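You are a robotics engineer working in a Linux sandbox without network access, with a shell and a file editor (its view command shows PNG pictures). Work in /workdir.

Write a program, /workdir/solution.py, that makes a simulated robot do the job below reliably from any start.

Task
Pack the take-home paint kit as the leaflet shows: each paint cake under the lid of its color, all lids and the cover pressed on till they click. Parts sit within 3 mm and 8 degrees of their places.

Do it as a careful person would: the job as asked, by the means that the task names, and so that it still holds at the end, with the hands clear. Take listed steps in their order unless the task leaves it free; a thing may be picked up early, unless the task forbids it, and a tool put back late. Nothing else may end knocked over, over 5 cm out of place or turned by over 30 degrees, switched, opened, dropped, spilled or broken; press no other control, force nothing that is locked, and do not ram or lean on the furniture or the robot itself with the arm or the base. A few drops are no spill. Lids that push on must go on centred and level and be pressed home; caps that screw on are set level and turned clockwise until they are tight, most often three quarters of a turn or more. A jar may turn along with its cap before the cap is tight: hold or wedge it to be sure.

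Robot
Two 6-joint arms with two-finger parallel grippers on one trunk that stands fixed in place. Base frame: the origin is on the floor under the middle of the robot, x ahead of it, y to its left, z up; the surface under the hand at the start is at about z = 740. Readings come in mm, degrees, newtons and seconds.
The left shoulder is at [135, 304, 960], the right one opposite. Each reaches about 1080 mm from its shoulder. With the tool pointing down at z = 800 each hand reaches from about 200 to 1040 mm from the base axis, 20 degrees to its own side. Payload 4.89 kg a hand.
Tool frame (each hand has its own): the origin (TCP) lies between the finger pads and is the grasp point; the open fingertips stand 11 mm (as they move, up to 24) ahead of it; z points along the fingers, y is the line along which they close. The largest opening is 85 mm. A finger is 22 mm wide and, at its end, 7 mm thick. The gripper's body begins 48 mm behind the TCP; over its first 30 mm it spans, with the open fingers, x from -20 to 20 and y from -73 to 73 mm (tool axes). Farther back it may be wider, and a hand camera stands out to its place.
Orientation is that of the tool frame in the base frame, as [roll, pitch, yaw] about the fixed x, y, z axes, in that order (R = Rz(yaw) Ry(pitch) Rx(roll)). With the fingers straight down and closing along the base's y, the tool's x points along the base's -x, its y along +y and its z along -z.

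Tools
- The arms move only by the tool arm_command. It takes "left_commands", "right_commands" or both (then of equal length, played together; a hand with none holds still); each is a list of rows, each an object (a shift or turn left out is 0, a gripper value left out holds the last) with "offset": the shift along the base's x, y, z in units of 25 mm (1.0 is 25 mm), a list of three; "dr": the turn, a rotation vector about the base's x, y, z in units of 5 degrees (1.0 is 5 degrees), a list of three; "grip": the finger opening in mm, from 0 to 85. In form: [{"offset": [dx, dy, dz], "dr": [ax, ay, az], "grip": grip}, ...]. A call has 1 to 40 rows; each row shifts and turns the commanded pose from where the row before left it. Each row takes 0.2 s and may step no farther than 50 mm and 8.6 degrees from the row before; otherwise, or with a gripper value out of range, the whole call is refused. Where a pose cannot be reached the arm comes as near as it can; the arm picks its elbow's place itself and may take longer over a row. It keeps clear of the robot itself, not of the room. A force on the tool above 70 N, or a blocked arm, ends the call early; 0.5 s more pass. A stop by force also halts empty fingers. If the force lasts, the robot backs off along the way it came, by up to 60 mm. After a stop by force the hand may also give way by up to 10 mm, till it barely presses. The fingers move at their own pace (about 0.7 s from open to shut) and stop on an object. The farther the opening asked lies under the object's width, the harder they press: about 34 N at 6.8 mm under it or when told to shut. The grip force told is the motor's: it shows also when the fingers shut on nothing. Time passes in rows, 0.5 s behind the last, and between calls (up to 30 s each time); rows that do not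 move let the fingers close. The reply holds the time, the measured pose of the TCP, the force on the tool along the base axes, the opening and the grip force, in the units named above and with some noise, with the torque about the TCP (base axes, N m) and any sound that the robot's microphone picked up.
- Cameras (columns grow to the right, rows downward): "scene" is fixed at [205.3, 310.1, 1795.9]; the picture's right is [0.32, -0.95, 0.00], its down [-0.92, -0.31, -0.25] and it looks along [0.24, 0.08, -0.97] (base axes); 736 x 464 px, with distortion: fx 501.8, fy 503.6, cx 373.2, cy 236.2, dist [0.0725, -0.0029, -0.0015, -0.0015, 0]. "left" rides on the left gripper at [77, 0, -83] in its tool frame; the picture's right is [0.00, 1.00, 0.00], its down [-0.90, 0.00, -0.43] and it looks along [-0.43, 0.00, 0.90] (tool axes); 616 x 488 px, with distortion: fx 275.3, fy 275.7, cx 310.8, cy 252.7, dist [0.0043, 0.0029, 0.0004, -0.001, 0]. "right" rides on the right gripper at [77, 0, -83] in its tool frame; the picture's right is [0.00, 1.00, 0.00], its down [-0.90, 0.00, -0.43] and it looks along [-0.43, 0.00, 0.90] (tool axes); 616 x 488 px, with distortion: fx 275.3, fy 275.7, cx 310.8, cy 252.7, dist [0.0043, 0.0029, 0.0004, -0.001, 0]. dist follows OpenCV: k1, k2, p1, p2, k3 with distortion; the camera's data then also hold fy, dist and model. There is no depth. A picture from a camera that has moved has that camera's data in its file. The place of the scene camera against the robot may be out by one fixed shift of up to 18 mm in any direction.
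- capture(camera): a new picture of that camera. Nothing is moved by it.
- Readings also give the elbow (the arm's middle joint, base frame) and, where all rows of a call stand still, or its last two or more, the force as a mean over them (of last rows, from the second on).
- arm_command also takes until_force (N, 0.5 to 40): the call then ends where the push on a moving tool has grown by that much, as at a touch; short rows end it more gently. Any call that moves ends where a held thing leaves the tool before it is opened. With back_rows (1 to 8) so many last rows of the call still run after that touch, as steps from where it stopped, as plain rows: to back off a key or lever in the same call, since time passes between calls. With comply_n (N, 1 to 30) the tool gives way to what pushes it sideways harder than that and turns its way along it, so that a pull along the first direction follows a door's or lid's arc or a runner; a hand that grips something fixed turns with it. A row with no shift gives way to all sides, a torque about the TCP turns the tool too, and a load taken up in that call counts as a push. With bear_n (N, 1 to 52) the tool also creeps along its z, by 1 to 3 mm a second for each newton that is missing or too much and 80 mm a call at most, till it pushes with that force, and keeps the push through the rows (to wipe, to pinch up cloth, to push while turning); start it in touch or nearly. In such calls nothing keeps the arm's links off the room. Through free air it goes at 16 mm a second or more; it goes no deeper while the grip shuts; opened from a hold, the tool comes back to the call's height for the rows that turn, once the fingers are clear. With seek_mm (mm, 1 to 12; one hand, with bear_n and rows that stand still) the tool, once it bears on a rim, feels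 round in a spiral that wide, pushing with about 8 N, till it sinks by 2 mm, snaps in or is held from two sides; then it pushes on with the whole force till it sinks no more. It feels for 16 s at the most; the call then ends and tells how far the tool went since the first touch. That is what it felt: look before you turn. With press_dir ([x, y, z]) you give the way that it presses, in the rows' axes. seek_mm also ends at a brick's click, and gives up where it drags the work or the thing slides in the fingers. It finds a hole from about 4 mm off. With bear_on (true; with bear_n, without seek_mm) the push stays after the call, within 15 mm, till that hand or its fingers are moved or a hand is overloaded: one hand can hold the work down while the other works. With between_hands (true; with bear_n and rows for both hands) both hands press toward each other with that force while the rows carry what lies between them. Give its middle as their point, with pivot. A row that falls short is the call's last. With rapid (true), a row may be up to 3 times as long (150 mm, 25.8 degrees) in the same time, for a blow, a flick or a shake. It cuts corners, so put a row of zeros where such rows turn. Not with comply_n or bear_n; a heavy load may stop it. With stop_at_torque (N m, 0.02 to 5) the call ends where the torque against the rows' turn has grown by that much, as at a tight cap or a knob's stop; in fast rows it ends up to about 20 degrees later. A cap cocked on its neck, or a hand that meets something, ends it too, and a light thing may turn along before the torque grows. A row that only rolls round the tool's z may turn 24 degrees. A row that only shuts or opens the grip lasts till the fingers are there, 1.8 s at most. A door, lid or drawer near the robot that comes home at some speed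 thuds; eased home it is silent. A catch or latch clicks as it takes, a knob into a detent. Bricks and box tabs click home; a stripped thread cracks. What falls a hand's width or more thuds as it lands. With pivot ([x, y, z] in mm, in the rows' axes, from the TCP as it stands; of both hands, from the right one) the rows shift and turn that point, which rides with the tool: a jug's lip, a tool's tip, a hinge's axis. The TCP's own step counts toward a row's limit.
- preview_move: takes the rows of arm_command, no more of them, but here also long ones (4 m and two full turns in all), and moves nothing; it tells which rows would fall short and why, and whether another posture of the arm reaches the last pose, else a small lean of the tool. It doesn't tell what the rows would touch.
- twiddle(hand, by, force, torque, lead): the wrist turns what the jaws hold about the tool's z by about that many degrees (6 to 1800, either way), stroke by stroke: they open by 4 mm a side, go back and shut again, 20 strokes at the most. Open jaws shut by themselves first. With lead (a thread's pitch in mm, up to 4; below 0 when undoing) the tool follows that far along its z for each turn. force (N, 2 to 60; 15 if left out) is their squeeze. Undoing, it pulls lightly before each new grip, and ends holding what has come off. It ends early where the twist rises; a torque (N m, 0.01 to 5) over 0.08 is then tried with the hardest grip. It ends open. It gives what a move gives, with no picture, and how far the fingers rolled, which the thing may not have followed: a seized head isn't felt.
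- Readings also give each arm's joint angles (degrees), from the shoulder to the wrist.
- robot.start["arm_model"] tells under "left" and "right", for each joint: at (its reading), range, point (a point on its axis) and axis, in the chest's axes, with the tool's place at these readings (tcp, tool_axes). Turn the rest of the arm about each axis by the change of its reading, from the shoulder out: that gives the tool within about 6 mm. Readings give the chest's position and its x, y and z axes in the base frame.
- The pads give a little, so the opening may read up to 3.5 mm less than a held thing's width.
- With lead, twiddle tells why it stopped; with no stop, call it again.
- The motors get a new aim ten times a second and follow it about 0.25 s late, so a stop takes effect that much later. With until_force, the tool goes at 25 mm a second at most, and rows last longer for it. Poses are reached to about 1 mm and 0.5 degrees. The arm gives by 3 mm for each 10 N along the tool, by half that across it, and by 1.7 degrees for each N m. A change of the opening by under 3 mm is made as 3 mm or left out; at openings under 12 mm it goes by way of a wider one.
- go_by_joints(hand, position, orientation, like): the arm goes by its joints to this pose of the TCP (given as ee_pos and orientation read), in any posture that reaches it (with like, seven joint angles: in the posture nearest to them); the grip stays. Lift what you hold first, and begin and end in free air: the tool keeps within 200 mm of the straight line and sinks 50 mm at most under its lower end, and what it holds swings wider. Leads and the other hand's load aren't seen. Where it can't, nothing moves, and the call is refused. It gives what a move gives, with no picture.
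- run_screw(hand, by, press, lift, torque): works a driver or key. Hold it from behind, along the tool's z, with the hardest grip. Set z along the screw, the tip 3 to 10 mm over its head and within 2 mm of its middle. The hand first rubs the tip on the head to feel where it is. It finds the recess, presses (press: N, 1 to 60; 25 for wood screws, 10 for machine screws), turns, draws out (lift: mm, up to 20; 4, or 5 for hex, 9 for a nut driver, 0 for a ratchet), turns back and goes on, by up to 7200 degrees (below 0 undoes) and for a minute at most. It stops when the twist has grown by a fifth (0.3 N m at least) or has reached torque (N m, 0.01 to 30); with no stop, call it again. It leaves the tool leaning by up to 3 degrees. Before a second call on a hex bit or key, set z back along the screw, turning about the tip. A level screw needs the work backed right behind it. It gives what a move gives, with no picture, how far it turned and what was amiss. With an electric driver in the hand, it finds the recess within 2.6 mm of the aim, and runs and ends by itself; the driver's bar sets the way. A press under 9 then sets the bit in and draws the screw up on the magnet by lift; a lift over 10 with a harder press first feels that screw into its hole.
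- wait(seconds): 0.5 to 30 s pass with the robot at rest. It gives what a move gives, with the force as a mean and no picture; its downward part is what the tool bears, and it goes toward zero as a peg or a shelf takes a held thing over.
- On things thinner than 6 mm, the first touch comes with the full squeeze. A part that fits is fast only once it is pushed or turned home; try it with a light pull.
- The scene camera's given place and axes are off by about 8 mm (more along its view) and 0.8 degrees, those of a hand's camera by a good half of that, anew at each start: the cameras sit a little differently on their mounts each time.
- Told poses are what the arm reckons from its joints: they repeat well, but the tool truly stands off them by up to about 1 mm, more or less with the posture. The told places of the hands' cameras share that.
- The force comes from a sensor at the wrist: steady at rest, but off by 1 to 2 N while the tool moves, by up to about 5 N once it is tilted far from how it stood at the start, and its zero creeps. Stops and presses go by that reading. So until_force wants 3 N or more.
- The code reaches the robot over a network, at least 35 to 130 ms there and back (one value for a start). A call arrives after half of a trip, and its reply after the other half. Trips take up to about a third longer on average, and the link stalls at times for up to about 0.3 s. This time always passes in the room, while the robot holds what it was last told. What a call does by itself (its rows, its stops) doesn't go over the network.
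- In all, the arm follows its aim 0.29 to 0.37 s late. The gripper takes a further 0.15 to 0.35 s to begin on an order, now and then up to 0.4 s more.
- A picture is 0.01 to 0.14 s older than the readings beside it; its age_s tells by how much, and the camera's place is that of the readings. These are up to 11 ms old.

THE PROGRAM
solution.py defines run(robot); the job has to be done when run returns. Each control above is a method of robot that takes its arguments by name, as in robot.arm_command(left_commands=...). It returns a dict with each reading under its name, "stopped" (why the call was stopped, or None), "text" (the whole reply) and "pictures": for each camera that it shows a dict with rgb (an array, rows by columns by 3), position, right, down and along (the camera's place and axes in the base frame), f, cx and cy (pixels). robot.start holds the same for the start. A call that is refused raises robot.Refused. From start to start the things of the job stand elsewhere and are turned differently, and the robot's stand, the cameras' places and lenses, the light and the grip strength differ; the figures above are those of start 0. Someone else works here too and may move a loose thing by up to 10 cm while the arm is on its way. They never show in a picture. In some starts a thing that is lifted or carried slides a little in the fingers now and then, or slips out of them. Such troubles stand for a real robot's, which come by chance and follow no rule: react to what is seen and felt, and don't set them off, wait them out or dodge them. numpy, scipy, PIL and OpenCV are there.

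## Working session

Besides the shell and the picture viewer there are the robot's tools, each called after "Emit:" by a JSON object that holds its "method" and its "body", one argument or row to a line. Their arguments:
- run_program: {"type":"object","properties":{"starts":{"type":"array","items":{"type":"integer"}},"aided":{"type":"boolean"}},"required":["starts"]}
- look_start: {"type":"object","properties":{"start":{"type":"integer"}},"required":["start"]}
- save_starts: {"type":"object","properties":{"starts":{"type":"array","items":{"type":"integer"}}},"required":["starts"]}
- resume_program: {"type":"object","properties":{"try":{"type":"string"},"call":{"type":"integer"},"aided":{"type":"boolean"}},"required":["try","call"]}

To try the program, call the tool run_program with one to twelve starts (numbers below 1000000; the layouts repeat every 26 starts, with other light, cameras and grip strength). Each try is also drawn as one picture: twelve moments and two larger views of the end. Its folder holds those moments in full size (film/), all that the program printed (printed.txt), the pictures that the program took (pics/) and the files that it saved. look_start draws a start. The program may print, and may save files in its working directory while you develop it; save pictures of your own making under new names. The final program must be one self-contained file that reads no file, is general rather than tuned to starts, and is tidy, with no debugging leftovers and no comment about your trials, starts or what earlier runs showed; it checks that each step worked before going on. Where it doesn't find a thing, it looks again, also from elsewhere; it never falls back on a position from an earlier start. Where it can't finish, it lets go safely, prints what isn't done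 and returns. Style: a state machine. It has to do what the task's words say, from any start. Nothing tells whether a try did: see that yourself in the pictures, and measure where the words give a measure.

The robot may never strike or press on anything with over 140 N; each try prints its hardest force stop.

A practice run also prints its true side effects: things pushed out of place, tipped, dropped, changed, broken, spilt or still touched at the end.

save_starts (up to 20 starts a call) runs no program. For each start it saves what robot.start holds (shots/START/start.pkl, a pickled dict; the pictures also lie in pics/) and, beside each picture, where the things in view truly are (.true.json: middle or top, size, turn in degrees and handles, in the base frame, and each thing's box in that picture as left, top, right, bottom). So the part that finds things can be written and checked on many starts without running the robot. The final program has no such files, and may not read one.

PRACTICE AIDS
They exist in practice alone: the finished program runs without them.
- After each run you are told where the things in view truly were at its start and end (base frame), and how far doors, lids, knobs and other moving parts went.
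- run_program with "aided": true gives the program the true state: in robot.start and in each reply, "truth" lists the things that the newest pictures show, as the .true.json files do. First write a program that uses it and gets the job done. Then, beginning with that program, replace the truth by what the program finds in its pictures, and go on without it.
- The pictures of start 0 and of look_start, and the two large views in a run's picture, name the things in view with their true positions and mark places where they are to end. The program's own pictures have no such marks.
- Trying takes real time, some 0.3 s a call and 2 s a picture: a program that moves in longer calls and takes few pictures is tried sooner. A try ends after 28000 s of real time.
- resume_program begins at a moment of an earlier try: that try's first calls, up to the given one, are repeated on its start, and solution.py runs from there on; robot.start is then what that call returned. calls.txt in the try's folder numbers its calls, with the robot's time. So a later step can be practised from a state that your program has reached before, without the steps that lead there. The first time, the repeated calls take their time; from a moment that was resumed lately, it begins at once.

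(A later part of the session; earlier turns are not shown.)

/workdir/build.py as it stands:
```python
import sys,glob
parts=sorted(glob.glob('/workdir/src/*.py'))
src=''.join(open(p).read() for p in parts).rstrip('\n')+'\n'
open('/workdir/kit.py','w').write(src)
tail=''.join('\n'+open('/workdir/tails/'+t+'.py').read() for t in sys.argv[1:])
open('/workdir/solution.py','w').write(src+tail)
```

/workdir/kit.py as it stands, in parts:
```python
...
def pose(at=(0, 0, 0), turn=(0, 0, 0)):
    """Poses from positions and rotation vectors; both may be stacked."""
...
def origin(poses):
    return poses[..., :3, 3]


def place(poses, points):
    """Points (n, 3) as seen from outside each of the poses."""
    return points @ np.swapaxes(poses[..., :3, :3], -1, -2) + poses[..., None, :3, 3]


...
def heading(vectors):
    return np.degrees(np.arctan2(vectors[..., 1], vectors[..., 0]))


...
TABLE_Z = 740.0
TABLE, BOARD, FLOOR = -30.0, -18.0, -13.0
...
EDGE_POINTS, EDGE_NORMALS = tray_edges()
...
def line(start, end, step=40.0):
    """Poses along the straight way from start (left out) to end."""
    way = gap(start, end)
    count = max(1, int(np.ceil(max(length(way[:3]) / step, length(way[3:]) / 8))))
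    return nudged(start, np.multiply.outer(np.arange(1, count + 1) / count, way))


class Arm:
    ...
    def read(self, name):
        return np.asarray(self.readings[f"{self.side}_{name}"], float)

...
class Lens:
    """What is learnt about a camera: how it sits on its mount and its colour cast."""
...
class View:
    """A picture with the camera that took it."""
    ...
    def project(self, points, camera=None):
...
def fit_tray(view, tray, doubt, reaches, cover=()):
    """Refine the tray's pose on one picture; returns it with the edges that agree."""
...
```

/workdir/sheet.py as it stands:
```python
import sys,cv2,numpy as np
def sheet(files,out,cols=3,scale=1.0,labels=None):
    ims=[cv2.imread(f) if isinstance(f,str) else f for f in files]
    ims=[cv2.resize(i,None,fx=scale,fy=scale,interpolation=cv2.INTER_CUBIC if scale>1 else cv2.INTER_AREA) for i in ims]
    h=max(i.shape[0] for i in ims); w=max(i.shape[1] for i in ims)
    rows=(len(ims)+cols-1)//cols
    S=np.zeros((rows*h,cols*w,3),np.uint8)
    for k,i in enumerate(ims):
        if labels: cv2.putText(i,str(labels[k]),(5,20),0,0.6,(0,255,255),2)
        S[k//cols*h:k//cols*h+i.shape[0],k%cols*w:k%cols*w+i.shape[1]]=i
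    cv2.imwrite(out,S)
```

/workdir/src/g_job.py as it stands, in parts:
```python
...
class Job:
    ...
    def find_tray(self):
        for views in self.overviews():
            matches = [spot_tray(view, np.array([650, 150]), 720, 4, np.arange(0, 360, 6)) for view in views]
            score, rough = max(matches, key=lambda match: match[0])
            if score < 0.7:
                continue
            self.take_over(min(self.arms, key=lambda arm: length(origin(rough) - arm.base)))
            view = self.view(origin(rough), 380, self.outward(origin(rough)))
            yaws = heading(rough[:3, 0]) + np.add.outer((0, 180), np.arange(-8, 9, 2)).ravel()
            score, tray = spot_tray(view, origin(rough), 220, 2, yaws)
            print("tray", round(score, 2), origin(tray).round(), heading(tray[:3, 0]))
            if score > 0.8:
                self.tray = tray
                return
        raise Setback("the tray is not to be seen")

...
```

```bash
cd /workdir && python - <<'E'
import re
s=open('src/g_job.py').read()
s=s.replace('''            print("tray", round(score, 2), origin(tray).round(), heading(tray[:3, 0]))
            if score > 0.8:
                self.tray = tray
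                return
''','''            if score > 0.6:
                tray, marks = fit_tray(view, tray, np.array([9, 9, 9, 1, 1, 3]), (4, 3, 2))
                print("tray", round(score, 2), origin(tray).round(), heading(tray[:3, 0]), len(marks[0]))
                if len(marks[0]) > 0.55 * len(EDGE_POINTS):
                    self.tray = pose(np.append(origin(tray)[:2], TABLE_Z - TABLE), heading(tray[:3, 0]) * Z)
                    return
''')
open('src/g_job.py','w').write(s)
E
python build.py survey
```

```text
(no output)
```

Emit:
{"method": "run_program", "body": {
  "starts": [1,2,3,4,5,6,7,8,9,10,12,14],
  "aided": true
}}

```text
start 1: the program ran to its end; ended at 56 s after 37 calls; force stops 0; side effects: none; picture: runs/011_start1/film.png
truly, at the start (base frame, mm): paint cake middle [541.0, 243.0, 766.0], turned -10.0 degrees; paint cake middle [600.0, 158.0, 766.0], turned 8.0 degrees; paint cake middle [457.0, 59.0, 759.0], turned -16.0 degrees; paint cake middle [613.0, 79.0, 766.0], turned -70.0 degrees; paint cake middle [489.0, 251.0, 766.0], turned -110.0 degrees; paint cake middle [537.0, 169.0, 766.0], turned -140.0 degrees; paint dauber middle [617.0, 353.0, 771.0], turned -111.0 degrees; flower stamp middle [316.0, 101.0, 763.0], turned -55.0 degrees; wooden house middle [370.0, 675.0, 772.0], turned -90.0 degrees; kit brush middle [325.0, 467.0, 758.0], turned 29.0 degrees; paste stick middle [521.0, 697.0, 762.0], turned 9.0 degrees; paint lid middle [465.0, 329.0, 757.0], turned -52.0 degrees; paint lid middle [389.0, 384.0, 757.0], turned 64.0 degrees; paint lid middle [616.0, 273.0, 757.0], turned 93.0 degrees; paint lid middle [451.0, 123.0, 757.0], turned 134.0 degrees; paint lid middle [391.0, 170.0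, 757.0], turned 179.0 degrees
truly, at the end (base frame, mm): paint cake middle [541.0, 243.0, 766.0], turned -10.0 degrees; paint cake middle [600.0, 158.0, 766.0], turned 8.0 degrees; paint cake middle [457.0, 59.0, 759.0], turned -16.0 degrees; paint cake middle [613.0, 79.0, 766.0], turned -70.0 degrees; paint cake middle [489.0, 251.0, 766.0], turned -110.0 degrees; paint cake middle [537.0, 169.0, 766.0], turned -140.0 degrees; paint dauber middle [617.0, 353.0, 771.0], turned -111.0 degrees; flower stamp middle [316.0, 101.0, 763.0], turned -55.0 degrees; wooden house middle [370.0, 675.0, 772.0], turned -90.0 degrees; kit brush middle [325.0, 467.0, 758.0], turned 29.0 degrees; paste stick middle [521.0, 697.0, 762.0], turned 9.0 degrees; paint lid middle [465.0, 329.0, 757.0], turned -52.0 degrees; paint lid middle [389.0, 384.0, 757.0], turned 64.0 degrees; paint lid middle [616.0, 273.0, 757.0], turned 93.0 degrees; paint lid middle [451.0, 123.0, 757.0], turned 134.0 degrees; paint lid middle [391.0, 170.0, 757.0], turned 179.0 degrees
tray 0.94 [502. 492. 769.] -0.2101260968649676 399
left [504.31 493.82 768.53] 0.25 [ 1.93  1.32 -0.17 -0.07  0.02 -0.46] 29.7
time 56.4 64 15:39:24

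start 2: the program ran to its end; ended at 56 s after 37 calls; force stops 0; side effects: none; picture: runs/011_start2/film.png
truly, at the start (base frame, mm): paint cake middle [590.0, 9.0, 766.0], turned 32.0 degrees; paint cake middle [605.0, 127.0, 766.0], turned -145.0 degrees; paint cake middle [682.0, -141.0, 766.0], turned -15.0 degrees; paint cake middle [381.0, -178.0, 756.0], turned -42.0 degrees; paint cake middle [450.0, -101.0, 766.0], turned -51.0 degrees; paint cake middle [482.0, -225.0, 766.0], turned -145.0 degrees; paint dauber middle [783.0, -91.0, 771.0], turned 173.0 degrees; flower stamp middle [647.0, -255.0, 768.0], turned 159.0 degrees; wooden house middle [810.0, 286.0, 772.0], turned -135.0 degrees; kit brush middle [657.0, 88.0, 759.0], turned 40.0 degrees; paste stick middle [944.0, 131.0, 762.0], turned -64.0 degrees; paint lid middle [571.0, -201.0, 757.0], turned 71.0 degrees; paint lid middle [619.0, -122.0, 757.0], turned -135.0 degrees; paint lid middle [668.0, -45.0, 757.0], turned -20.0 degrees; paint lid middle [501.0, -51.0, 757.0], turned -39.0 degrees; paint lid middle [718.0, -101.0, 757.0], turned 43.0 degrees
truly, at the end (base frame, mm): paint cake middle [590.0, 9.0, 766.0], turned 32.0 degrees; paint cake middle [605.0, 127.0, 766.0], turned -145.0 degrees; paint cake middle [682.0, -141.0, 766.0], turned -15.0 degrees; paint cake middle [381.0, -178.0, 756.0], turned -42.0 degrees; paint cake middle [450.0, -101.0, 766.0], turned -51.0 degrees; paint cake middle [482.0, -225.0, 766.0], turned -145.0 degrees; paint dauber middle [783.0, -91.0, 771.0], turned 173.0 degrees; flower stamp middle [647.0, -255.0, 768.0], turned 159.0 degrees; wooden house middle [810.0, 286.0, 772.0], turned -135.0 degrees;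 kit brush middle [657.0, 88.0, 759.0], turned 40.0 degrees; paste stick middle [944.0, 131.0, 762.0], turned -64.0 degrees; paint lid middle [571.0, -201.0, 757.0], turned 71.0 degrees; paint lid middle [619.0, -122.0, 757.0], turned -135.0 degrees; paint lid middle [668.0, -45.0, 757.0], turned -20.0 degrees; paint lid middle [501.0, -51.0, 757.0], turned -39.0 degrees; paint lid middle [718.0, -101.0, 757.0], turned 43.0 degrees
tray 0.86 [777.  58. 776.] -45.06673130959285 391
left [778.2   62.86 768.34] -45.0 [ 4.52 -4.45  5.61 -0.03  0.02 -0.06] 31.1
time 56.2 55 15:38:58

start 3: the program ran to its end; ended at 56 s after 37 calls; force stops 0; side effects: none; picture: runs/011_start3/film.png
truly, at the start (base frame, mm): paint cake middle [547.0, -280.0, 756.0], turned 134.0 degrees; paint cake middle [503.0, -145.0, 766.0], turned 46.0 degrees; paint cake middle [627.0, -54.0, 766.0], turned -51.0 degrees; paint cake middle [722.0, -304.0, 756.0], turned 50.0 degrees; paint cake middle [518.0, 2.0, 759.0], turned -167.0 degrees; paint cake middle [709.0, -70.0, 766.0], turned -108.0 degrees; paint dauber middle [690.0, 84.0, 771.0], turned 173.0 degrees; flower stamp middle [711.0, -162.0, 768.0], turned 91.0 degrees; wooden house middle [880.0, 287.0, 772.0], turned -135.0 degrees; kit brush middle [732.0, 188.0, 759.0], turned 71.0 degrees; paste stick middle [878.0, 446.0, 750.0], turned -145.0 degrees; paint lid middle [532.0, -207.0, 757.0], turned 44.0 degrees; paint lid middle [663.0, -227.0, 757.0], turned 39.0 degrees; paint lid middle [657.0, -8.0, 757.0], turned -139.0 degrees; paint lid middle [767.0, -217.0, 754.0], turned -84.0 degrees; paint lid middle [591.0, -119.0, 757.0], turned -135.0 degrees
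truly, at the end (base frame, mm): paint cake middle [547.0, -280.0, 756.0], turned 134.0 degrees; paint cake middle [503.0, -145.0, 766.0], turned 46.0 degrees; paint cake middle [627.0, -54.0, 766.0], turned -51.0 degrees; paint cake middle [722.0, -304.0, 756.0], turned 50.0 degrees; paint cake middle [518.0, 2.0, 759.0], turned -167.0 degrees; paint cake middle [709.0, -70.0, 766.0], turned -108.0 degrees; paint dauber middle [690.0, 84.0, 771.0], turned 173.0 degrees; flower stamp middle [711.0, -162.0, 768.0], turned 91.0 degrees; kit brush middle [732.0, 188.0, 759.0], turned 71.0 degrees; paste stick middle [878.0, 446.0, 750.0], turned -145.0 degrees; paint lid middle [532.0, -207.0, 757.0], turned 44.0 degrees; paint lid middle [663.0, -227.0, 757.0], turned 39.0 degrees; paint lid middle [657.0, -8.0, 757.0], turned -139.0 degrees; paint lid middle [767.0, -217.0, 754.0], turned -84.0 degrees; paint lid middle [591.0, -119.0, 757.0], turned -135.0 degrees; paint lid middle [618.0, -288.0, 757.0], turned -49.0 degrees
tray 0.91 [845.  61. 766.] -44.92142701098982 400
left [848.09  62.43 769.46] -44.97 [ 3.15  4.35 -2.23  0.13 -0.14 -0.02] 29.5
time 56.1 67 15:39:30

start 4: the program ran to its end; ended at 56 s after 37 calls; force stops 0; side effects: none; picture: runs/011_start4/film.png
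truly, at the start (base frame, mm): paint cake middle [821.0, -88.0, 766.0], turned -5.0 degrees; paint cake middle [930.0, -103.0, 766.0], turned -52.0 degrees; paint cake middle [765.0, -77.0, 766.0], turned 105.0 degrees; paint cake middle [836.0, -281.0, 766.0], turned 119.0 degrees; paint cake middle [965.0, 13.0, 766.0], turned 15.0 degrees; paint cake middle [733.0, -255.0, 766.0], turned 10.0 degrees; paint dauber middle [821.0, -211.0, 771.0], turned -116.0 degrees; flower stamp middle [906.0, -375.0, 754.0], turned 133.0 degrees; wooden house middle [720.0, 275.0, 772.0], turned -90.0 degrees; kit brush middle [909.0, 271.0, 759.0], turned 143.0 degrees; paste stick middle [735.0, 478.0, 762.0], turned 15.0 degrees; paint lid middle [983.0, -270.0, 757.0], turned -149.0 degrees; paint lid middle [674.0, -223.0, 754.0], turned 31.0 degrees; paint lid middle [865.0, -149.0, 757.0], turned -176.0 degrees; paint lid middle [727.0, -132.0, 757.0], turned -14.0 degrees; paint lid middle [908.0, -270.0, 757.0], turned 58.0 degrees
truly, at the end (base frame, mm): paint cake middle [821.0, -88.0, 766.0], turned -5.0 degrees; paint cake middle [930.0, -103.0, 766.0], turned -52.0 degrees; paint cake middle [765.0, -77.0, 766.0], turned 105.0 degrees; paint cake middle [836.0, -281.0, 766.0], turned 119.0 degrees; paint cake middle [965.0, 13.0, 766.0], turned 15.0 degrees; paint cake middle [733.0, -255.0, 766.0], turned 10.0 degrees; paint dauber middle [821.0, -211.0, 771.0], turned -116.0 degrees; flower stamp middle [906.0, -375.0, 754.0], turned 133.0 degrees; wooden house middle [720.0, 275.0, 772.0], turned -90.0 degrees; kit brush middle [909.0, 271.0, 759.0], turned 143.0 degrees; paste stick middle [735.0, 478.0, 762.0], turned 15.0 degrees; paint lid middle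 [983.0, -270.0, 757.0], turned -149.0 degrees; paint lid middle [674.0, -223.0, 754.0], turned 31.0 degrees; paint lid middle [865.0, -149.0, 757.0], turned -176.0 degrees; paint lid middle [727.0, -132.0, 757.0], turned -14.0 degrees; paint lid middle [908.0, -270.0, 757.0], turned 58.0 degrees
tray 0.91 [859.  96. 771.] 0.340892033914609 391
left [855.98  94.33 770.14] -0.09 [-0.91  0.5  -0.07  0.46 -0.3   0.32] 30.8
time 56.0 59 15:40:10

start 5: the program ran to its end; ended at 57 s after 37 calls; force stops 0; side effects: none; picture: runs/011_start5/film.png
truly, at the start (base frame, mm): paint cake middle [682.0, -153.0, 766.0], turned -93.0 degrees; paint cake middle [594.0, 38.0, 766.0], turned -105.0 degrees; paint cake middle [571.0, -240.0, 766.0], turned -135.0 degrees; paint cake middle [511.0, -170.0, 766.0], turned 159.0 degrees; paint cake middle [511.0, -258.0, 766.0], turned 5.0 degrees; paint cake middle [475.0, -356.0, 756.0], turned 140.0 degrees; paint dauber middle [444.0, -291.0, 764.0], turned 114.0 degrees; flower stamp middle [605.0, -173.0, 768.0], turned -50.0 degrees; wooden house middle [810.0, 216.0, 772.0], turned -135.0 degrees; kit brush middle [725.0, 156.0, 759.0], turned 26.0 degrees; paste stick middle [940.0, 62.0, 762.0], turned -8.0 degrees; paint lid middle [460.0, -213.0, 757.0], turned 127.0 degrees; paint lid middle [492.0, -98.0, 757.0], turned 70.0 degrees; paint lid middle [402.0, -120.0, 752.0], turned 87.0 degrees; paint lid middle [631.0, 91.0, 757.0], turned 79.0 degrees; paint lid middle [593.0, -302.0, 757.0], turned -21.0 degrees
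truly, at the end (base frame, mm): paint cake middle [682.0, -153.0, 766.0], turned -93.0 degrees; paint cake middle [594.0, 38.0, 766.0], turned -105.0 degrees; paint cake middle [571.0, -240.0, 766.0], turned -135.0 degrees; paint cake middle [511.0, -170.0, 766.0], turned 159.0 degrees; paint cake middle [511.0, -258.0, 766.0], turned 5.0 degrees; paint cake middle [475.0, -356.0, 756.0], turned 140.0 degrees; paint dauber middle [444.0, -291.0, 764.0], turned 114.0 degrees; flower stamp middle [605.0, -173.0, 768.0], turned -50.0 degrees; wooden house middle [810.0, 216.0, 772.0], turned -135.0 degrees; kit brush middle [725.0, 156.0, 759.0], turned 26.0 degrees; paste stick middle [940.0, 62.0, 762.0], turned -8.0 degrees; paint lid middle [460.0, -213.0, 757.0], turned 127.0 degrees; paint lid middle [492.0, -98.0, 757.0], turned 70.0 degrees; paint lid middle [402.0, -120.0, 752.0], turned 87.0 degrees; paint lid middle [631.0, 91.0, 757.0], turned 79.0 degrees; paint lid middle [593.0, -302.0, 757.0], turned -21.0 degrees
tray 0.88 [780. -10. 774.] -45.0996797519677 359
right [777.06  -6.84 771.32] -44.92 [-0.07 -1.08  1.23  0.09  0.68  0.14] 32.5
time 56.4 66 15:39:27

start 6: the program ran to its end; ended at 57 s after 37 calls; force stops 0; side effects: none; picture: runs/011_start6/film.png
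truly, at the start (base frame, mm): paint cake middle [611.0, 194.0, 756.0], turned 48.0 degrees; paint cake middle [666.0, 6.0, 766.0], turned 123.0 degrees; paint cake middle [687.0, -150.0, 766.0], turned 155.0 degrees; paint cake middle [511.0, -188.0, 766.0], turned -34.0 degrees; paint cake middle [716.0, 208.0, 766.0], turned 31.0 degrees; paint cake middle [452.0, 32.0, 756.0], turned 51.0 degrees; paint dauber middle [670.0, -221.0, 771.0], turned -180.0 degrees; flower stamp middle [629.0, -177.0, 768.0], turned -29.0 degrees; wooden house middle [845.0, 322.0, 772.0], turned -135.0 degrees; kit brush middle [746.0, 253.0, 759.0], turned 144.0 degrees; paste stick middle [969.0, 442.0, 762.0], turned -15.0 degrees; paint lid middle [427.0, -115.0, 755.0], turned 93.0 degrees; paint lid middle [614.0, -21.0, 757.0], turned -64.0 degrees; paint lid middle [581.0, 122.0, 754.0], turned -134.0 degrees; paint lid middle [566.0, 64.0, 757.0], turned -137.0 degrees; paint lid middle [576.0, -91.0, 757.0], turned -25.0 degrees
truly, at the end (base frame, mm): paint cake middle [666.0, 6.0, 766.0], turned 123.0 degrees; paint cake middle [687.0, -150.0, 766.0], turned 155.0 degrees; paint cake middle [511.0, -188.0, 766.0], turned -34.0 degrees; paint cake middle [716.0, 208.0, 766.0], turned 31.0 degrees; paint cake middle [452.0, 32.0, 756.0], turned 51.0 degrees; paint dauber middle [670.0, -221.0, 771.0], turned -180.0 degrees; flower stamp middle [629.0, -177.0, 768.0], turned -29.0 degrees; wooden house middle [845.0, 322.0, 772.0], turned -135.0 degrees; kit brush middle [746.0, 253.0, 759.0], turned 144.0 degrees; paste stick middle [969.0, 442.0, 762.0], turned -15.0 degrees; paint lid middle [427.0, -115.0, 755.0], turned 93.0 degrees; paint lid middle [614.0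, -21.0, 757.0], turned -64.0 degrees; paint lid middle [566.0, 64.0, 757.0], turned -137.0 degrees; paint lid middle [576.0, -91.0, 757.0], turned -25.0 degrees; paint lid middle [549.0, -230.0, 757.0], turned 108.0 degrees; case cover middle [1029.0, 287.0, 785.0], turned -135.0 degrees
tray 0.91 [811.  98. 767.] -44.96647462687216 400
left [812.66  98.13 769.17] -44.84 [-0.01  2.37 -2.76 -0.09  0.22 -0.07] 32.6
time 57.2 60 15:40:11

start 7: the program ran to its end; ended at 56 s after 37 calls; force stops 0; side effects: none; picture: runs/011_start7/film.png
truly, at the start (base frame, mm): paint cake middle [580.0, -231.0, 766.0], turned -37.0 degrees; paint cake middle [619.0, -266.0, 766.0], turned -60.0 degrees; paint cake middle [707.0, -318.0, 756.0], turned 45.0 degrees; paint cake middle [515.0, 0.0, 759.0], turned 9.0 degrees; paint cake middle [648.0, 47.0, 766.0], turned 48.0 degrees; paint cake middle [527.0, -260.0, 766.0], turned -22.0 degrees; paint dauber middle [588.0, -13.0, 771.0], turned 113.0 degrees; flower stamp middle [721.0, -110.0, 768.0], turned 109.0 degrees; wooden house middle [845.0, 251.0, 772.0], turned -135.0 degrees; kit brush middle [725.0, 117.0, 765.0], turned -135.0 degrees; paste stick middle [1005.0, 93.0, 762.0], turned -45.0 degrees; paint lid middle [496.0, -144.0, 757.0], turned -81.0 degrees; paint lid middle [416.0, -114.0, 754.0], turned -88.0 degrees; paint lid middle [781.0, 217.0, 757.0], turned 158.0 degrees; paint lid middle [678.0, 149.0, 754.0], turned 13.0 degrees; paint lid middle [598.0, -175.0, 757.0], turned -52.0 degrees
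truly, at the end (base frame, mm): paint cake middle [580.0, -231.0, 766.0], turned -37.0 degrees; paint cake middle [619.0, -266.0, 766.0], turned -60.0 degrees; paint cake middle [707.0, -318.0, 756.0], turned 45.0 degrees; paint cake middle [515.0, 0.0, 759.0], turned 9.0 degrees; paint cake middle [648.0, 47.0, 766.0], turned 48.0 degrees; paint cake middle [527.0, -260.0, 766.0], turned -22.0 degrees; paint dauber middle [588.0, -13.0, 771.0], turned 113.0 degrees; flower stamp middle [721.0, -110.0, 768.0], turned 109.0 degrees; wooden house middle [845.0, 251.0, 772.0], turned -135.0 degrees; kit brush middle [725.0, 117.0, 765.0], turned -135.0 degrees; paste stick middle [1005.0, 93.0, 762.0], turned -45.0 degrees; paint lid middle [496.0, -144.0, 757.0], turned -81.0 degrees; paint lid middle [416.0, -114.0, 754.0], turned -88.0 degrees; paint lid middle [781.0, 217.0, 757.0], turned 158.0 degrees; paint lid middle [678.0, 149.0, 754.0], turned 13.0 degrees; paint lid middle [598.0, -175.0, 757.0], turned -52.0 degrees
tray 0.89 [810.  21. 772.] -45.2977839232759 394
left [812.55  27.1  767.91] -45.08 [0.92 1.84 3.97 0.61 0.76 0.13] 31.5
time 55.6 60 15:40:05

start 8: the program ran to its end; ended at 55 s after 37 calls; force stops 0; side effects: none; picture: runs/011_start8/film.png
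truly, at the start (base frame, mm): paint cake middle [422.0, 110.0, 759.0], turned -79.0 degrees; paint cake middle [600.0, 259.0, 766.0], turned 86.0 degrees; paint cake middle [423.0, 255.0, 766.0], turned 135.0 degrees; paint cake middle [525.0, 167.0, 766.0], turned 37.0 degrees; paint cake middle [619.0, 474.0, 766.0], turned -48.0 degrees; paint cake middle [527.0, 399.0, 766.0], turned -177.0 degrees; paint dauber middle [575.0, 308.0, 771.0], turned -96.0 degrees; flower stamp middle [340.0, 316.0, 768.0], turned 174.0 degrees; wooden house middle [370.0, 725.0, 772.0], turned -90.0 degrees; kit brush middle [380.0, 333.0, 759.0], turned -90.0 degrees; paste stick middle [377.0, 633.0, 762.0], turned 4.0 degrees; paint lid middle [323.0, 192.0, 753.0], turned 45.0 degrees; paint lid middle [612.0, 183.0, 757.0], turned 75.0 degrees; paint lid middle [349.0, 569.0, 757.0], turned 141.0 degrees; paint lid middle [362.0, 442.0, 757.0], turned -63.0 degrees; paint lid middle [329.0, 127.0, 752.0], turned 142.0 degrees
truly, at the end (base frame, mm): paint cake middle [422.0, 110.0, 759.0], turned -79.0 degrees; paint cake middle [600.0, 259.0, 766.0], turned 86.0 degrees; paint cake middle [423.0, 255.0, 766.0], turned 135.0 degrees; paint cake middle [525.0, 167.0, 766.0], turned 37.0 degrees; paint cake middle [619.0, 474.0, 766.0], turned -48.0 degrees; paint cake middle [527.0, 399.0, 766.0], turned -177.0 degrees; paint dauber middle [575.0, 308.0, 771.0], turned -96.0 degrees; flower stamp middle [340.0, 316.0, 768.0], turned 174.0 degrees; wooden house middle [370.0, 725.0, 772.0], turned -90.0 degrees; kit brush middle [380.0, 333.0, 759.0], turned -90.0 degrees; paste stick middle [377.0, 633.0, 762.0], turned 4.0 degrees; paint lid middle [323.0, 192.0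, 753.0], turned 45.0 degrees; paint lid middle [612.0, 183.0, 757.0], turned 75.0 degrees; paint lid middle [349.0, 569.0, 757.0], turned 141.0 degrees; paint lid middle [362.0, 442.0, 757.0], turned -63.0 degrees; paint lid middle [329.0, 127.0, 752.0], turned 142.0 degrees
tray 0.93 [507. 545. 768.] 0.21794362433646458 400
left [504.05 546.89 768.34] 0.15 [ 3.8  -2.75 -2.53 -0.15 -0.22 -0.02] 30.3
time 55.0 59 15:40:03

start 9: the program ran to its end; ended at 55 s after 37 calls; force stops 0; side effects: none; picture: runs/011_start9/film.png
truly, at the start (base frame, mm): paint cake middle [687.0, 172.0, 759.0], turned -82.0 degrees; paint cake middle [449.0, -43.0, 756.0], turned 39.0 degrees; paint cake middle [542.0, -144.0, 766.0], turned 121.0 degrees; paint cake middle [549.0, 56.0, 756.0], turned 49.0 degrees; paint cake middle [726.0, -29.0, 766.0], turned 129.0 degrees; paint cake middle [592.0, -193.0, 766.0], turned -158.0 degrees; paint dauber middle [772.0, -160.0, 771.0], turned -17.0 degrees; flower stamp middle [806.0, -100.0, 768.0], turned -127.0 degrees; wooden house middle [880.0, 286.0, 772.0], turned -135.0 degrees; kit brush middle [760.0, 152.0, 765.0], turned -135.0 degrees; paste stick middle [916.0, 377.0, 762.0], turned 64.0 degrees; paint lid middle [694.0, -209.0, 757.0], turned 154.0 degrees; paint lid middle [614.0, -41.0, 757.0], turned 133.0 degrees; paint lid middle [848.0, 221.0, 757.0], turned -136.0 degrees; paint lid middle [747.0, 216.0, 755.0], turned 6.0 degrees; paint lid middle [678.0, -142.0, 757.0], turned -122.0 degrees
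truly, at the end (base frame, mm): paint cake middle [687.0, 172.0, 759.0], turned -82.0 degrees; paint cake middle [449.0, -43.0, 756.0], turned 39.0 degrees; paint cake middle [542.0, -144.0, 766.0], turned 121.0 degrees; paint cake middle [549.0, 56.0, 756.0], turned 49.0 degrees; paint cake middle [726.0, -29.0, 766.0], turned 129.0 degrees; paint cake middle [592.0, -193.0, 766.0], turned -158.0 degrees; paint dauber middle [772.0, -160.0, 771.0], turned -17.0 degrees; flower stamp middle [806.0, -100.0, 768.0], turned -127.0 degrees; kit brush middle [760.0, 152.0, 765.0], turned -135.0 degrees; paste stick middle [916.0, 377.0, 762.0], turned 64.0 degrees; paint lid middle [694.0, -209.0, 757.0], turned 154.0 degrees; paint lid middle [614.0, -41.0, 757.0], turned 133.0 degrees; paint lid middle [747.0, 216.0, 755.0], turned 6.0 degrees; paint lid middle [678.0, -142.0, 757.0], turned -122.0 degrees; paint lid middle [610.0, -252.0, 757.0], turned 135.0 degrees; case cover middle [1124.0, 281.0, 785.0], turned -74.0 degrees
tray 0.91 [850.  65. 769.] -45.059516401326654 379
left [848.37  64.77 768.59] -44.99 [-2.1  -2.9  -2.68 -0.24  0.15  0.04] 30.7
time 55.0 67 15:39:31

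start 10: the program ran to its end; ended at 54 s after 37 calls; force stops 0; side effects: none; picture: runs/011_start10/film.png
truly, at the start (base frame, mm): paint cake middle [583.0, -324.0, 766.0], turned -82.0 degrees; paint cake middle [710.0, 167.0, 766.0], turned -33.0 degrees; paint cake middle [592.0, -254.0, 766.0], turned 50.0 degrees; paint cake middle [540.0, -278.0, 766.0], turned -87.0 degrees; paint cake middle [707.0, -291.0, 759.0], turned 56.0 degrees; paint cake middle [680.0, -344.0, 756.0], turned 47.0 degrees; paint dauber middle [677.0, -211.0, 771.0], turned -166.0 degrees; flower stamp middle [450.0, -97.0, 768.0], turned 44.0 degrees; wooden house middle [810.0, 216.0, 772.0], turned -135.0 degrees; kit brush middle [585.0, 140.0, 748.0], turned -129.0 degrees; paste stick middle [819.0, 297.0, 760.0], turned -51.0 degrees; paint lid middle [630.0, -160.0, 757.0], turned -139.0 degrees; paint lid middle [463.0, -245.0, 757.0], turned 26.0 degrees; paint lid middle [581.0, -50.0, 757.0], turned 28.0 degrees; paint lid middle [359.0, -179.0, 752.0], turned 15.0 degrees; paint lid middle [513.0, -17.0, 754.0], turned -147.0 degrees
truly, at the end (base frame, mm): paint cake middle [583.0, -324.0, 766.0], turned -82.0 degrees; paint cake middle [592.0, -254.0, 766.0], turned 50.0 degrees; paint cake middle [540.0, -278.0, 766.0], turned -87.0 degrees; paint cake middle [707.0, -291.0, 759.0], turned 56.0 degrees; paint cake middle [680.0, -344.0, 756.0], turned 47.0 degrees; paint dauber middle [677.0, -211.0, 771.0], turned -166.0 degrees; flower stamp middle [450.0, -97.0, 768.0], turned 44.0 degrees; kit brush middle [585.0, 140.0, 748.0], turned -129.0 degrees; paste stick middle [819.0, 297.0, 760.0], turned -51.0 degrees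; paint lid middle [630.0, -160.0, 757.0], turned -139.0 degrees; paint lid middle [463.0, -245.0, 757.0], turned 26.0 degrees; paint lid middle [581.0, -50.0, 757.0], turned 28.0 degrees; paint lid middle [359.0, -179.0, 752.0], turned 15.0 degrees; paint lid middle [513.0, -17.0, 754.0], turned -147.0 degrees; paint lid middle [530.0, -194.0, 757.0], turned 136.0 degrees; case cover middle [1045.0, 253.0, 785.0], turned 81.0 degrees
tray 0.86 [776.  -6. 775.] -44.908919760486405 399
left [777.11  -8.18 768.58] -44.98 [-1.19  0.9   5.95  0.17 -0.04  0.06] 29.0
time 54.4 55 15:38:58

start 12: the program crashed; ended at 0 s after 0 calls; force stops 0; side effects: none; picture: runs/011_start12/film.png
truly, at the start (base frame, mm): paint cake middle [581.0, 192.0, 766.0], turned 39.0 degrees; paint cake middle [336.0, 478.0, 766.0], turned 80.0 degrees; paint cake middle [457.0, 109.0, 759.0], turned 144.0 degrees; paint cake middle [587.0, 137.0, 766.0], turned 7.0 degrees; paint cake middle [369.0, 240.0, 766.0], turned -104.0 degrees; paint cake middle [370.0, 408.0, 766.0], turned 129.0 degrees; paint dauber middle [465.0, 275.0, 771.0], turned 156.0 degrees; flower stamp middle [396.0, 136.0, 768.0], turned -110.0 degrees; wooden house middle [370.0, 725.0, 772.0], turned -90.0 degrees; kit brush middle [360.0, 637.0, 759.0], turned 47.0 degrees; paste stick middle [376.0, 906.0, 762.0], turned 123.0 degrees; paint lid middle [336.0, 162.0, 757.0], turned 170.0 degrees; paint lid middle [518.0, 354.0, 757.0], turned -123.0 degrees; paint lid middle [452.0, 370.0, 757.0], turned -90.0 degrees; paint lid middle [401.0, 303.0, 757.0], turned -148.0 degrees; paint lid middle [476.0, 210.0, 757.0], turned -67.0 degrees
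truly, at the end (base frame, mm): paint cake middle [581.0, 192.0, 766.0], turned 39.0 degrees; paint cake middle [336.0, 478.0, 766.0], turned 80.0 degrees; paint cake middle [457.0, 109.0, 759.0], turned 144.0 degrees; paint cake middle [587.0, 137.0, 766.0], turned 7.0 degrees; paint cake middle [369.0, 240.0, 766.0], turned -104.0 degrees; paint cake middle [370.0, 408.0, 766.0], turned 129.0 degrees; paint dauber middle [465.0, 275.0, 771.0], turned 156.0 degrees; flower stamp middle [396.0, 136.0, 768.0], turned -110.0 degrees; wooden house middle [370.0, 725.0, 772.0], turned -90.0 degrees; kit brush middle [360.0, 637.0, 759.0], turned 47.0 degrees; paste stick middle [376.0, 906.0, 762.0], turned 123.0 degrees; paint lid middle [336.0, 162.0, 757.0], turned 170.0 degrees; paint lid middle [518.0, 354.0, 757.0], turned -123.0 degrees; paint lid middle [452.0, 370.0, 757.0], turned -90.0 degrees; paint lid middle [401.0, 303.0, 757.0], turned -148.0 degrees; paint lid middle [476.0, 210.0, 757.0], turned -67.0 degrees
time 0.0 1 15:38:55
Traceback (most recent call last):
  File "solution.py", line 702, in run
    job.find_tray(); tag='cal'
    ~~~~~~~~~~~~~^^
  File "solution.py", line 665, in find_tray
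    self.take_over(min(self.arms, key=lambda arm: length(origin(rough) - arm.base)))
    ~~~~~~~~~~~~~~^^^^^^^^^^^^^^^^^^^^^^^^^^^^^^^^^^^^^^^^^^^^^^^^^^^^^^^^^^^^^^^^^^
  File "solution.py", line 633, in take_over
    self.park(self.other(arm))
    ~~~~~~~~~^^^^^^^^^^^^^^^^^
  File "solution.py", line 629, in park
    arm.travel(arm.park, self.terrain(arm))
    ~~~~~~~~~~^^^^^^^^^^^^^^^^^^^^^^^^^^^^^
  File "solution.py", line 413, in travel
    raise Setback("no free way for the arm")
<run_path>.Setback: no free way for the arm

start 14: the program ran to its end; ended at 57 s after 37 calls; force stops 0; side effects: none; picture: runs/011_start14/film.png
truly, at the start (base frame, mm): paint cake middle [507.0, -78.0, 759.0], turned 152.0 degrees; paint cake middle [771.0, -243.0, 766.0], turned -130.0 degrees; paint cake middle [725.0, -49.0, 766.0], turned -64.0 degrees; paint cake middle [709.0, -218.0, 766.0], turned 35.0 degrees; paint cake middle [717.0, 105.0, 766.0], turned -151.0 degrees; paint cake middle [617.0, -94.0, 766.0], turned 136.0 degrees; paint dauber middle [731.0, -290.0, 771.0], turned -109.0 degrees; flower stamp middle [614.0, -259.0, 768.0], turned 120.0 degrees; wooden house middle [916.0, 251.0, 772.0], turned -135.0 degrees; kit brush middle [808.0, 164.0, 759.0], turned 16.0 degrees; paste stick middle [1027.0, 358.0, 762.0], turned -84.0 degrees; paint lid middle [494.0, -186.0, 753.0], turned -3.0 degrees; paint lid middle [675.0, 12.0, 757.0], turned 61.0 degrees; paint lid middle [555.0, -38.0, 752.0], turned 19.0 degrees; paint lid middle [693.0, -344.0, 757.0], turned 104.0 degrees; paint lid middle [783.0, -123.0, 757.0], turned -49.0 degrees
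truly, at the end (base frame, mm): paint cake middle [507.0, -78.0, 759.0], turned 152.0 degrees; paint cake middle [771.0, -243.0, 766.0], turned -130.0 degrees; paint cake middle [725.0, -49.0, 766.0], turned -64.0 degrees; paint cake middle [709.0, -218.0, 766.0], turned 35.0 degrees; paint cake middle [717.0, 105.0, 766.0], turned -151.0 degrees; paint cake middle [617.0, -94.0, 766.0], turned 136.0 degrees; paint dauber middle [731.0, -290.0, 771.0], turned -109.0 degrees; flower stamp middle [614.0, -259.0, 768.0], turned 120.0 degrees; wooden house middle [916.0, 251.0, 772.0], turned -135.0 degrees; kit brush middle [808.0, 164.0, 759.0], turned 16.0 degrees; paste stick middle [1027.0, 358.0, 762.0], turned -84.0 degrees; paint lid middle [494.0, -186.0, 753.0], turned -3.0 degrees; paint lid middle [675.0, 12.0, 757.0], turned 61.0 degrees; paint lid middle [555.0, -38.0, 752.0], turned 19.0 degrees; paint lid middle [693.0, -344.0, 757.0], turned 104.0 degrees; paint lid middle [783.0, -123.0, 757.0], turned -49.0 degrees
tray 0.77 [884.  33. 779.] -44.82446533524497 377
left [885.25  29.43 768.73] -45.04 [-3.87 -1.11  8.72  0.46  0.08  0.32] 32.6
time 56.4 52 15:38:56
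```

```bash
cd /workdir && cat > rec.py <<'E'
import pickle,glob,numpy as np,cv2
from kit import *
from sheet import sheet
np.set_printoptions(suppress=True,linewidth=200,precision=2)
def load(path):
    d=pickle.load(open(path,'rb')); lens=Lens(d['mount'],calibrated=True)
    V=[]
    for r in d['rec']:
        v=View(r['pic'],lens,r['tool'],r['opening']); v.tag=r['tag']; v.truth=r['truth']; V.append(v)
    T={}
    for v in V:
        tr=v.truth or []
        for t in (tr['things'] if isinstance(tr,dict) else tr): T[(t['name'],tuple(np.round(t['centre'])))]=t
    return d['tray'],V,list(T.values())
RECS={}
for p in sorted(glob.glob('/workdir/runs/*/rec.pkl')):
    import os
    if os.path.getsize(p)>15e6: RECS[int(p.split('start')[1].split('/')[0])]=p
E
python - <<'E'
from rec import *
print(RECS.keys())
tray,V,T=load(RECS[5])
for t in T: print(t)
sheet([v.rgb[:,:,::-1].copy() for v in V[6:]],'v/a.png',4,0.8,[v.tag for v in V[6:]])
E
```

```text
dict_keys([0, 1, 10, 14, 2, 3, 4, 5, 6, 7, 8, 9])
{'name': 'paint cake', 'centre': [682.0, -153.0, 766.0], 'size': [32.0, 32.0, 28.0], 'yaw': -93.0, 'tilt': 0, 'foot_top_z': [752.0, 780.0]}
{'name': 'paint cake', 'centre': [594.0, 38.0, 766.0], 'size': [32.0, 32.0, 28.0], 'yaw': -105.0, 'tilt': 0, 'foot_top_z': [752.0, 780.0]}
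{'name': 'paint cake', 'centre': [571.0, -240.0, 766.0], 'size': [32.0, 32.0, 28.0], 'yaw': -135.0, 'tilt': 0, 'foot_top_z': [752.0, 780.0]}
{'name': 'paint cake', 'centre': [511.0, -170.0, 766.0], 'size': [32.0, 32.0, 28.0], 'yaw': 159.0, 'tilt': 0, 'foot_top_z': [752.0, 780.0]}
{'name': 'paint cake', 'centre': [511.0, -258.0, 766.0], 'size': [32.0, 32.0, 28.0], 'yaw': 5.0, 'tilt': 0, 'foot_top_z': [752.0, 780.0]}
{'name': 'paint cake', 'centre': [475.0, -356.0, 756.0], 'size': [32.0, 32.0, 28.0], 'yaw': 140.0, 'tilt': 90, 'foot_top_z': [733.0, 778.0]}
{'name': 'paint dauber', 'centre': [444.0, -291.0, 764.0], 'size': [32.0, 32.0, 39.0], 'yaw': 114.0, 'tilt': 31, 'foot_top_z': [737.0, 792.0]}
{'name': 'flower stamp', 'centre': [605.0, -173.0, 768.0], 'size': [28.0, 28.0, 32.0], 'yaw': -50.0, 'tilt': 0, 'foot_top_z': [752.0, 784.0]}
{'name': 'wooden house', 'centre': [810.0, 216.0, 772.0], 'size': [38.0, 6.0, 40.0], 'yaw': -135.0, 'tilt': 0, 'foot_top_z': [752.0, 792.0]}
{'name': 'kit brush', 'centre': [725.0, 156.0, 759.0], 'size': [120.0, 15.0, 15.0], 'yaw': 26.0, 'tilt': 0, 'foot_top_z': [752.0, 767.0]}
{'name': 'paste stick', 'centre': [940.0, 62.0, 762.0], 'size': [70.0, 21.0, 21.0], 'yaw': -8.0, 'tilt': 0, 'foot_top_z': [752.0, 773.0]}
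{'name': 'paint lid', 'centre': [460.0, -213.0, 757.0], 'size': [37.0, 37.0, 10.0], 'yaw': 127.0, 'tilt': 0, 'foot_top_z': [752.0, 762.0]}
{'name': 'paint lid', 'centre': [492.0, -98.0, 757.0], 'size': [37.0, 37.0, 10.0], 'yaw': 70.0, 'tilt': 0, 'foot_top_z': [752.0, 762.0]}
{'name': 'paint lid', 'centre': [402.0, -120.0, 752.0], 'size': [37.0, 37.0, 10.0], 'yaw': 87.0, 'tilt': 26, 'foot_top_z': [736.0, 768.0]}
{'name': 'paint lid', 'centre': [631.0, 91.0, 757.0], 'size': [37.0, 37.0, 10.0], 'yaw': 79.0, 'tilt': 0, 'foot_top_z': [752.0, 762.0]}
{'name': 'paint lid', 'centre': [593.0, -302.0, 757.0], 'size': [37.0, 37.0, 10.0], 'yaw': -21.0, 'tilt': 0, 'foot_top_z': [752.0, 762.0]}
```

View /workdir/v/a.png

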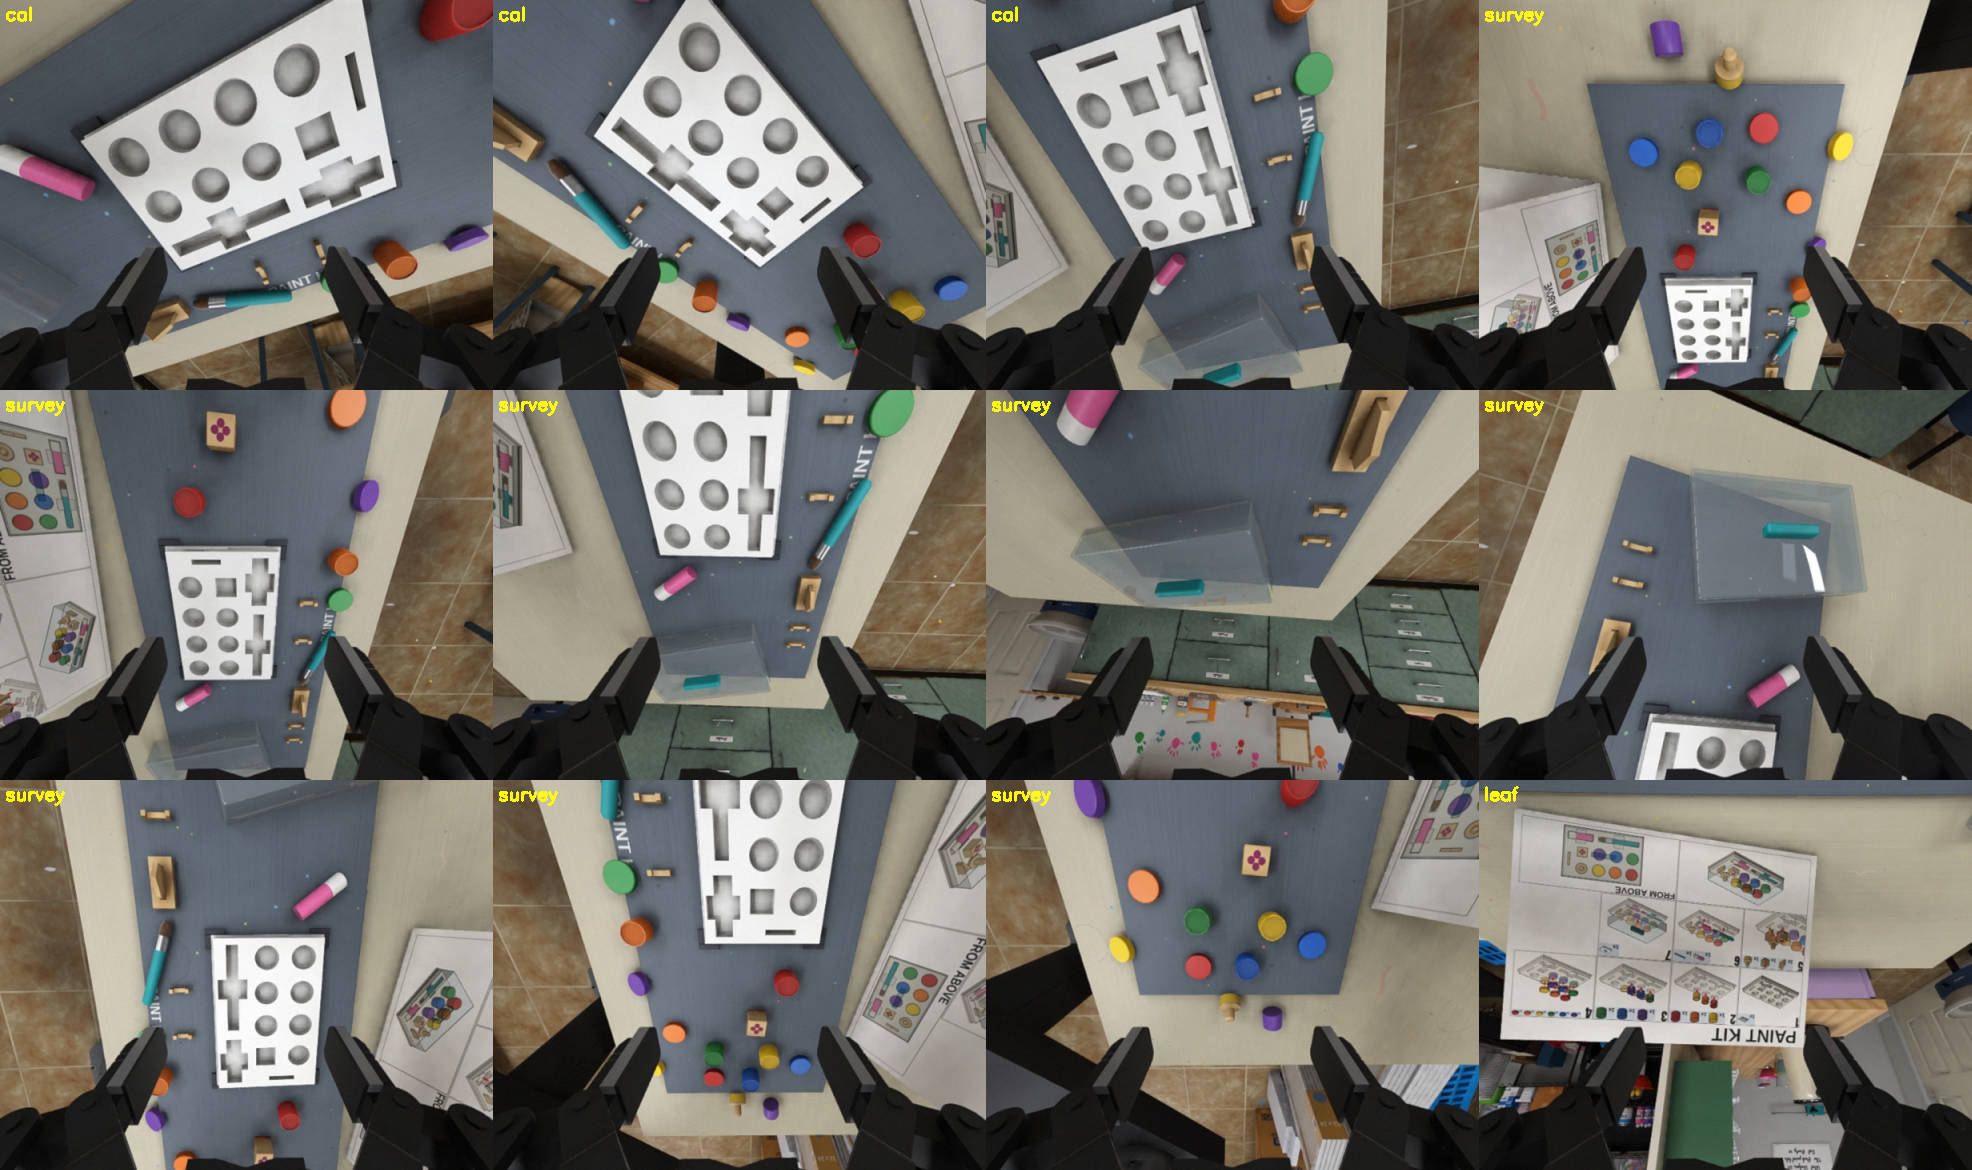

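```bash
cd /workdir && cat >> rec.py <<'E'
def ortho(v,T,xr,yr,z,res):
    xs=np.arange(xr[1],xr[0],-res); ys=np.arange(yr[1],yr[0],-res)
    P=np.stack(np.meshgrid(xs,ys,[z],indexing='ij'),-1)[:,:,0]
    uv=v.project(place(T,P.reshape(-1,3))).reshape(P.shape[:2]+(2,)).astype(np.float32)
    return cv2.remap(v.rgb,uv,None,cv2.INTER_CUBIC)[:,:,::-1].copy()
E
python - <<'E'
from rec import *
I=[];L=[]
for s in sorted(RECS):
    tray,V,T=load(RECS[s])
    v=V[-1]
    # leaflet plane approx: foot x=200 lean 30deg
    P=tray@pose([200,0,TABLE],[0,-60,0])
    im=ortho(v,P,(-80,330),(-330,300),0,1.3)
    I.append(im);L.append(s)
sheet(I,'v/a.png',4,1,L)
I=[]
for s in sorted(RECS):
    tray,V,T=load(RECS[s])
    im=ortho(V[-1],tray,(100,330),(-330,300),TABLE,1.3)
    for x in (150,175,200,225,250): cv2.line(im,(0,int((330-x)/1.3)),(500,int((330-x)/1.3)),(0,0,255) if x==175 else (255,0,0),1)
    for y in (-290,0,250): cv2.line(im,(int((300-y)/1.3),0),(int((300-y)/1.3),300),(0,0,255),1)
    I.append(im)
sheet(I,'v/b.png',4,1,L)
cv2.imwrite('v/a.png',np.vstack([cv2.imread('v/a.png'),cv2.imread('v/b.png')]))
E
```

```text
(no output)
```

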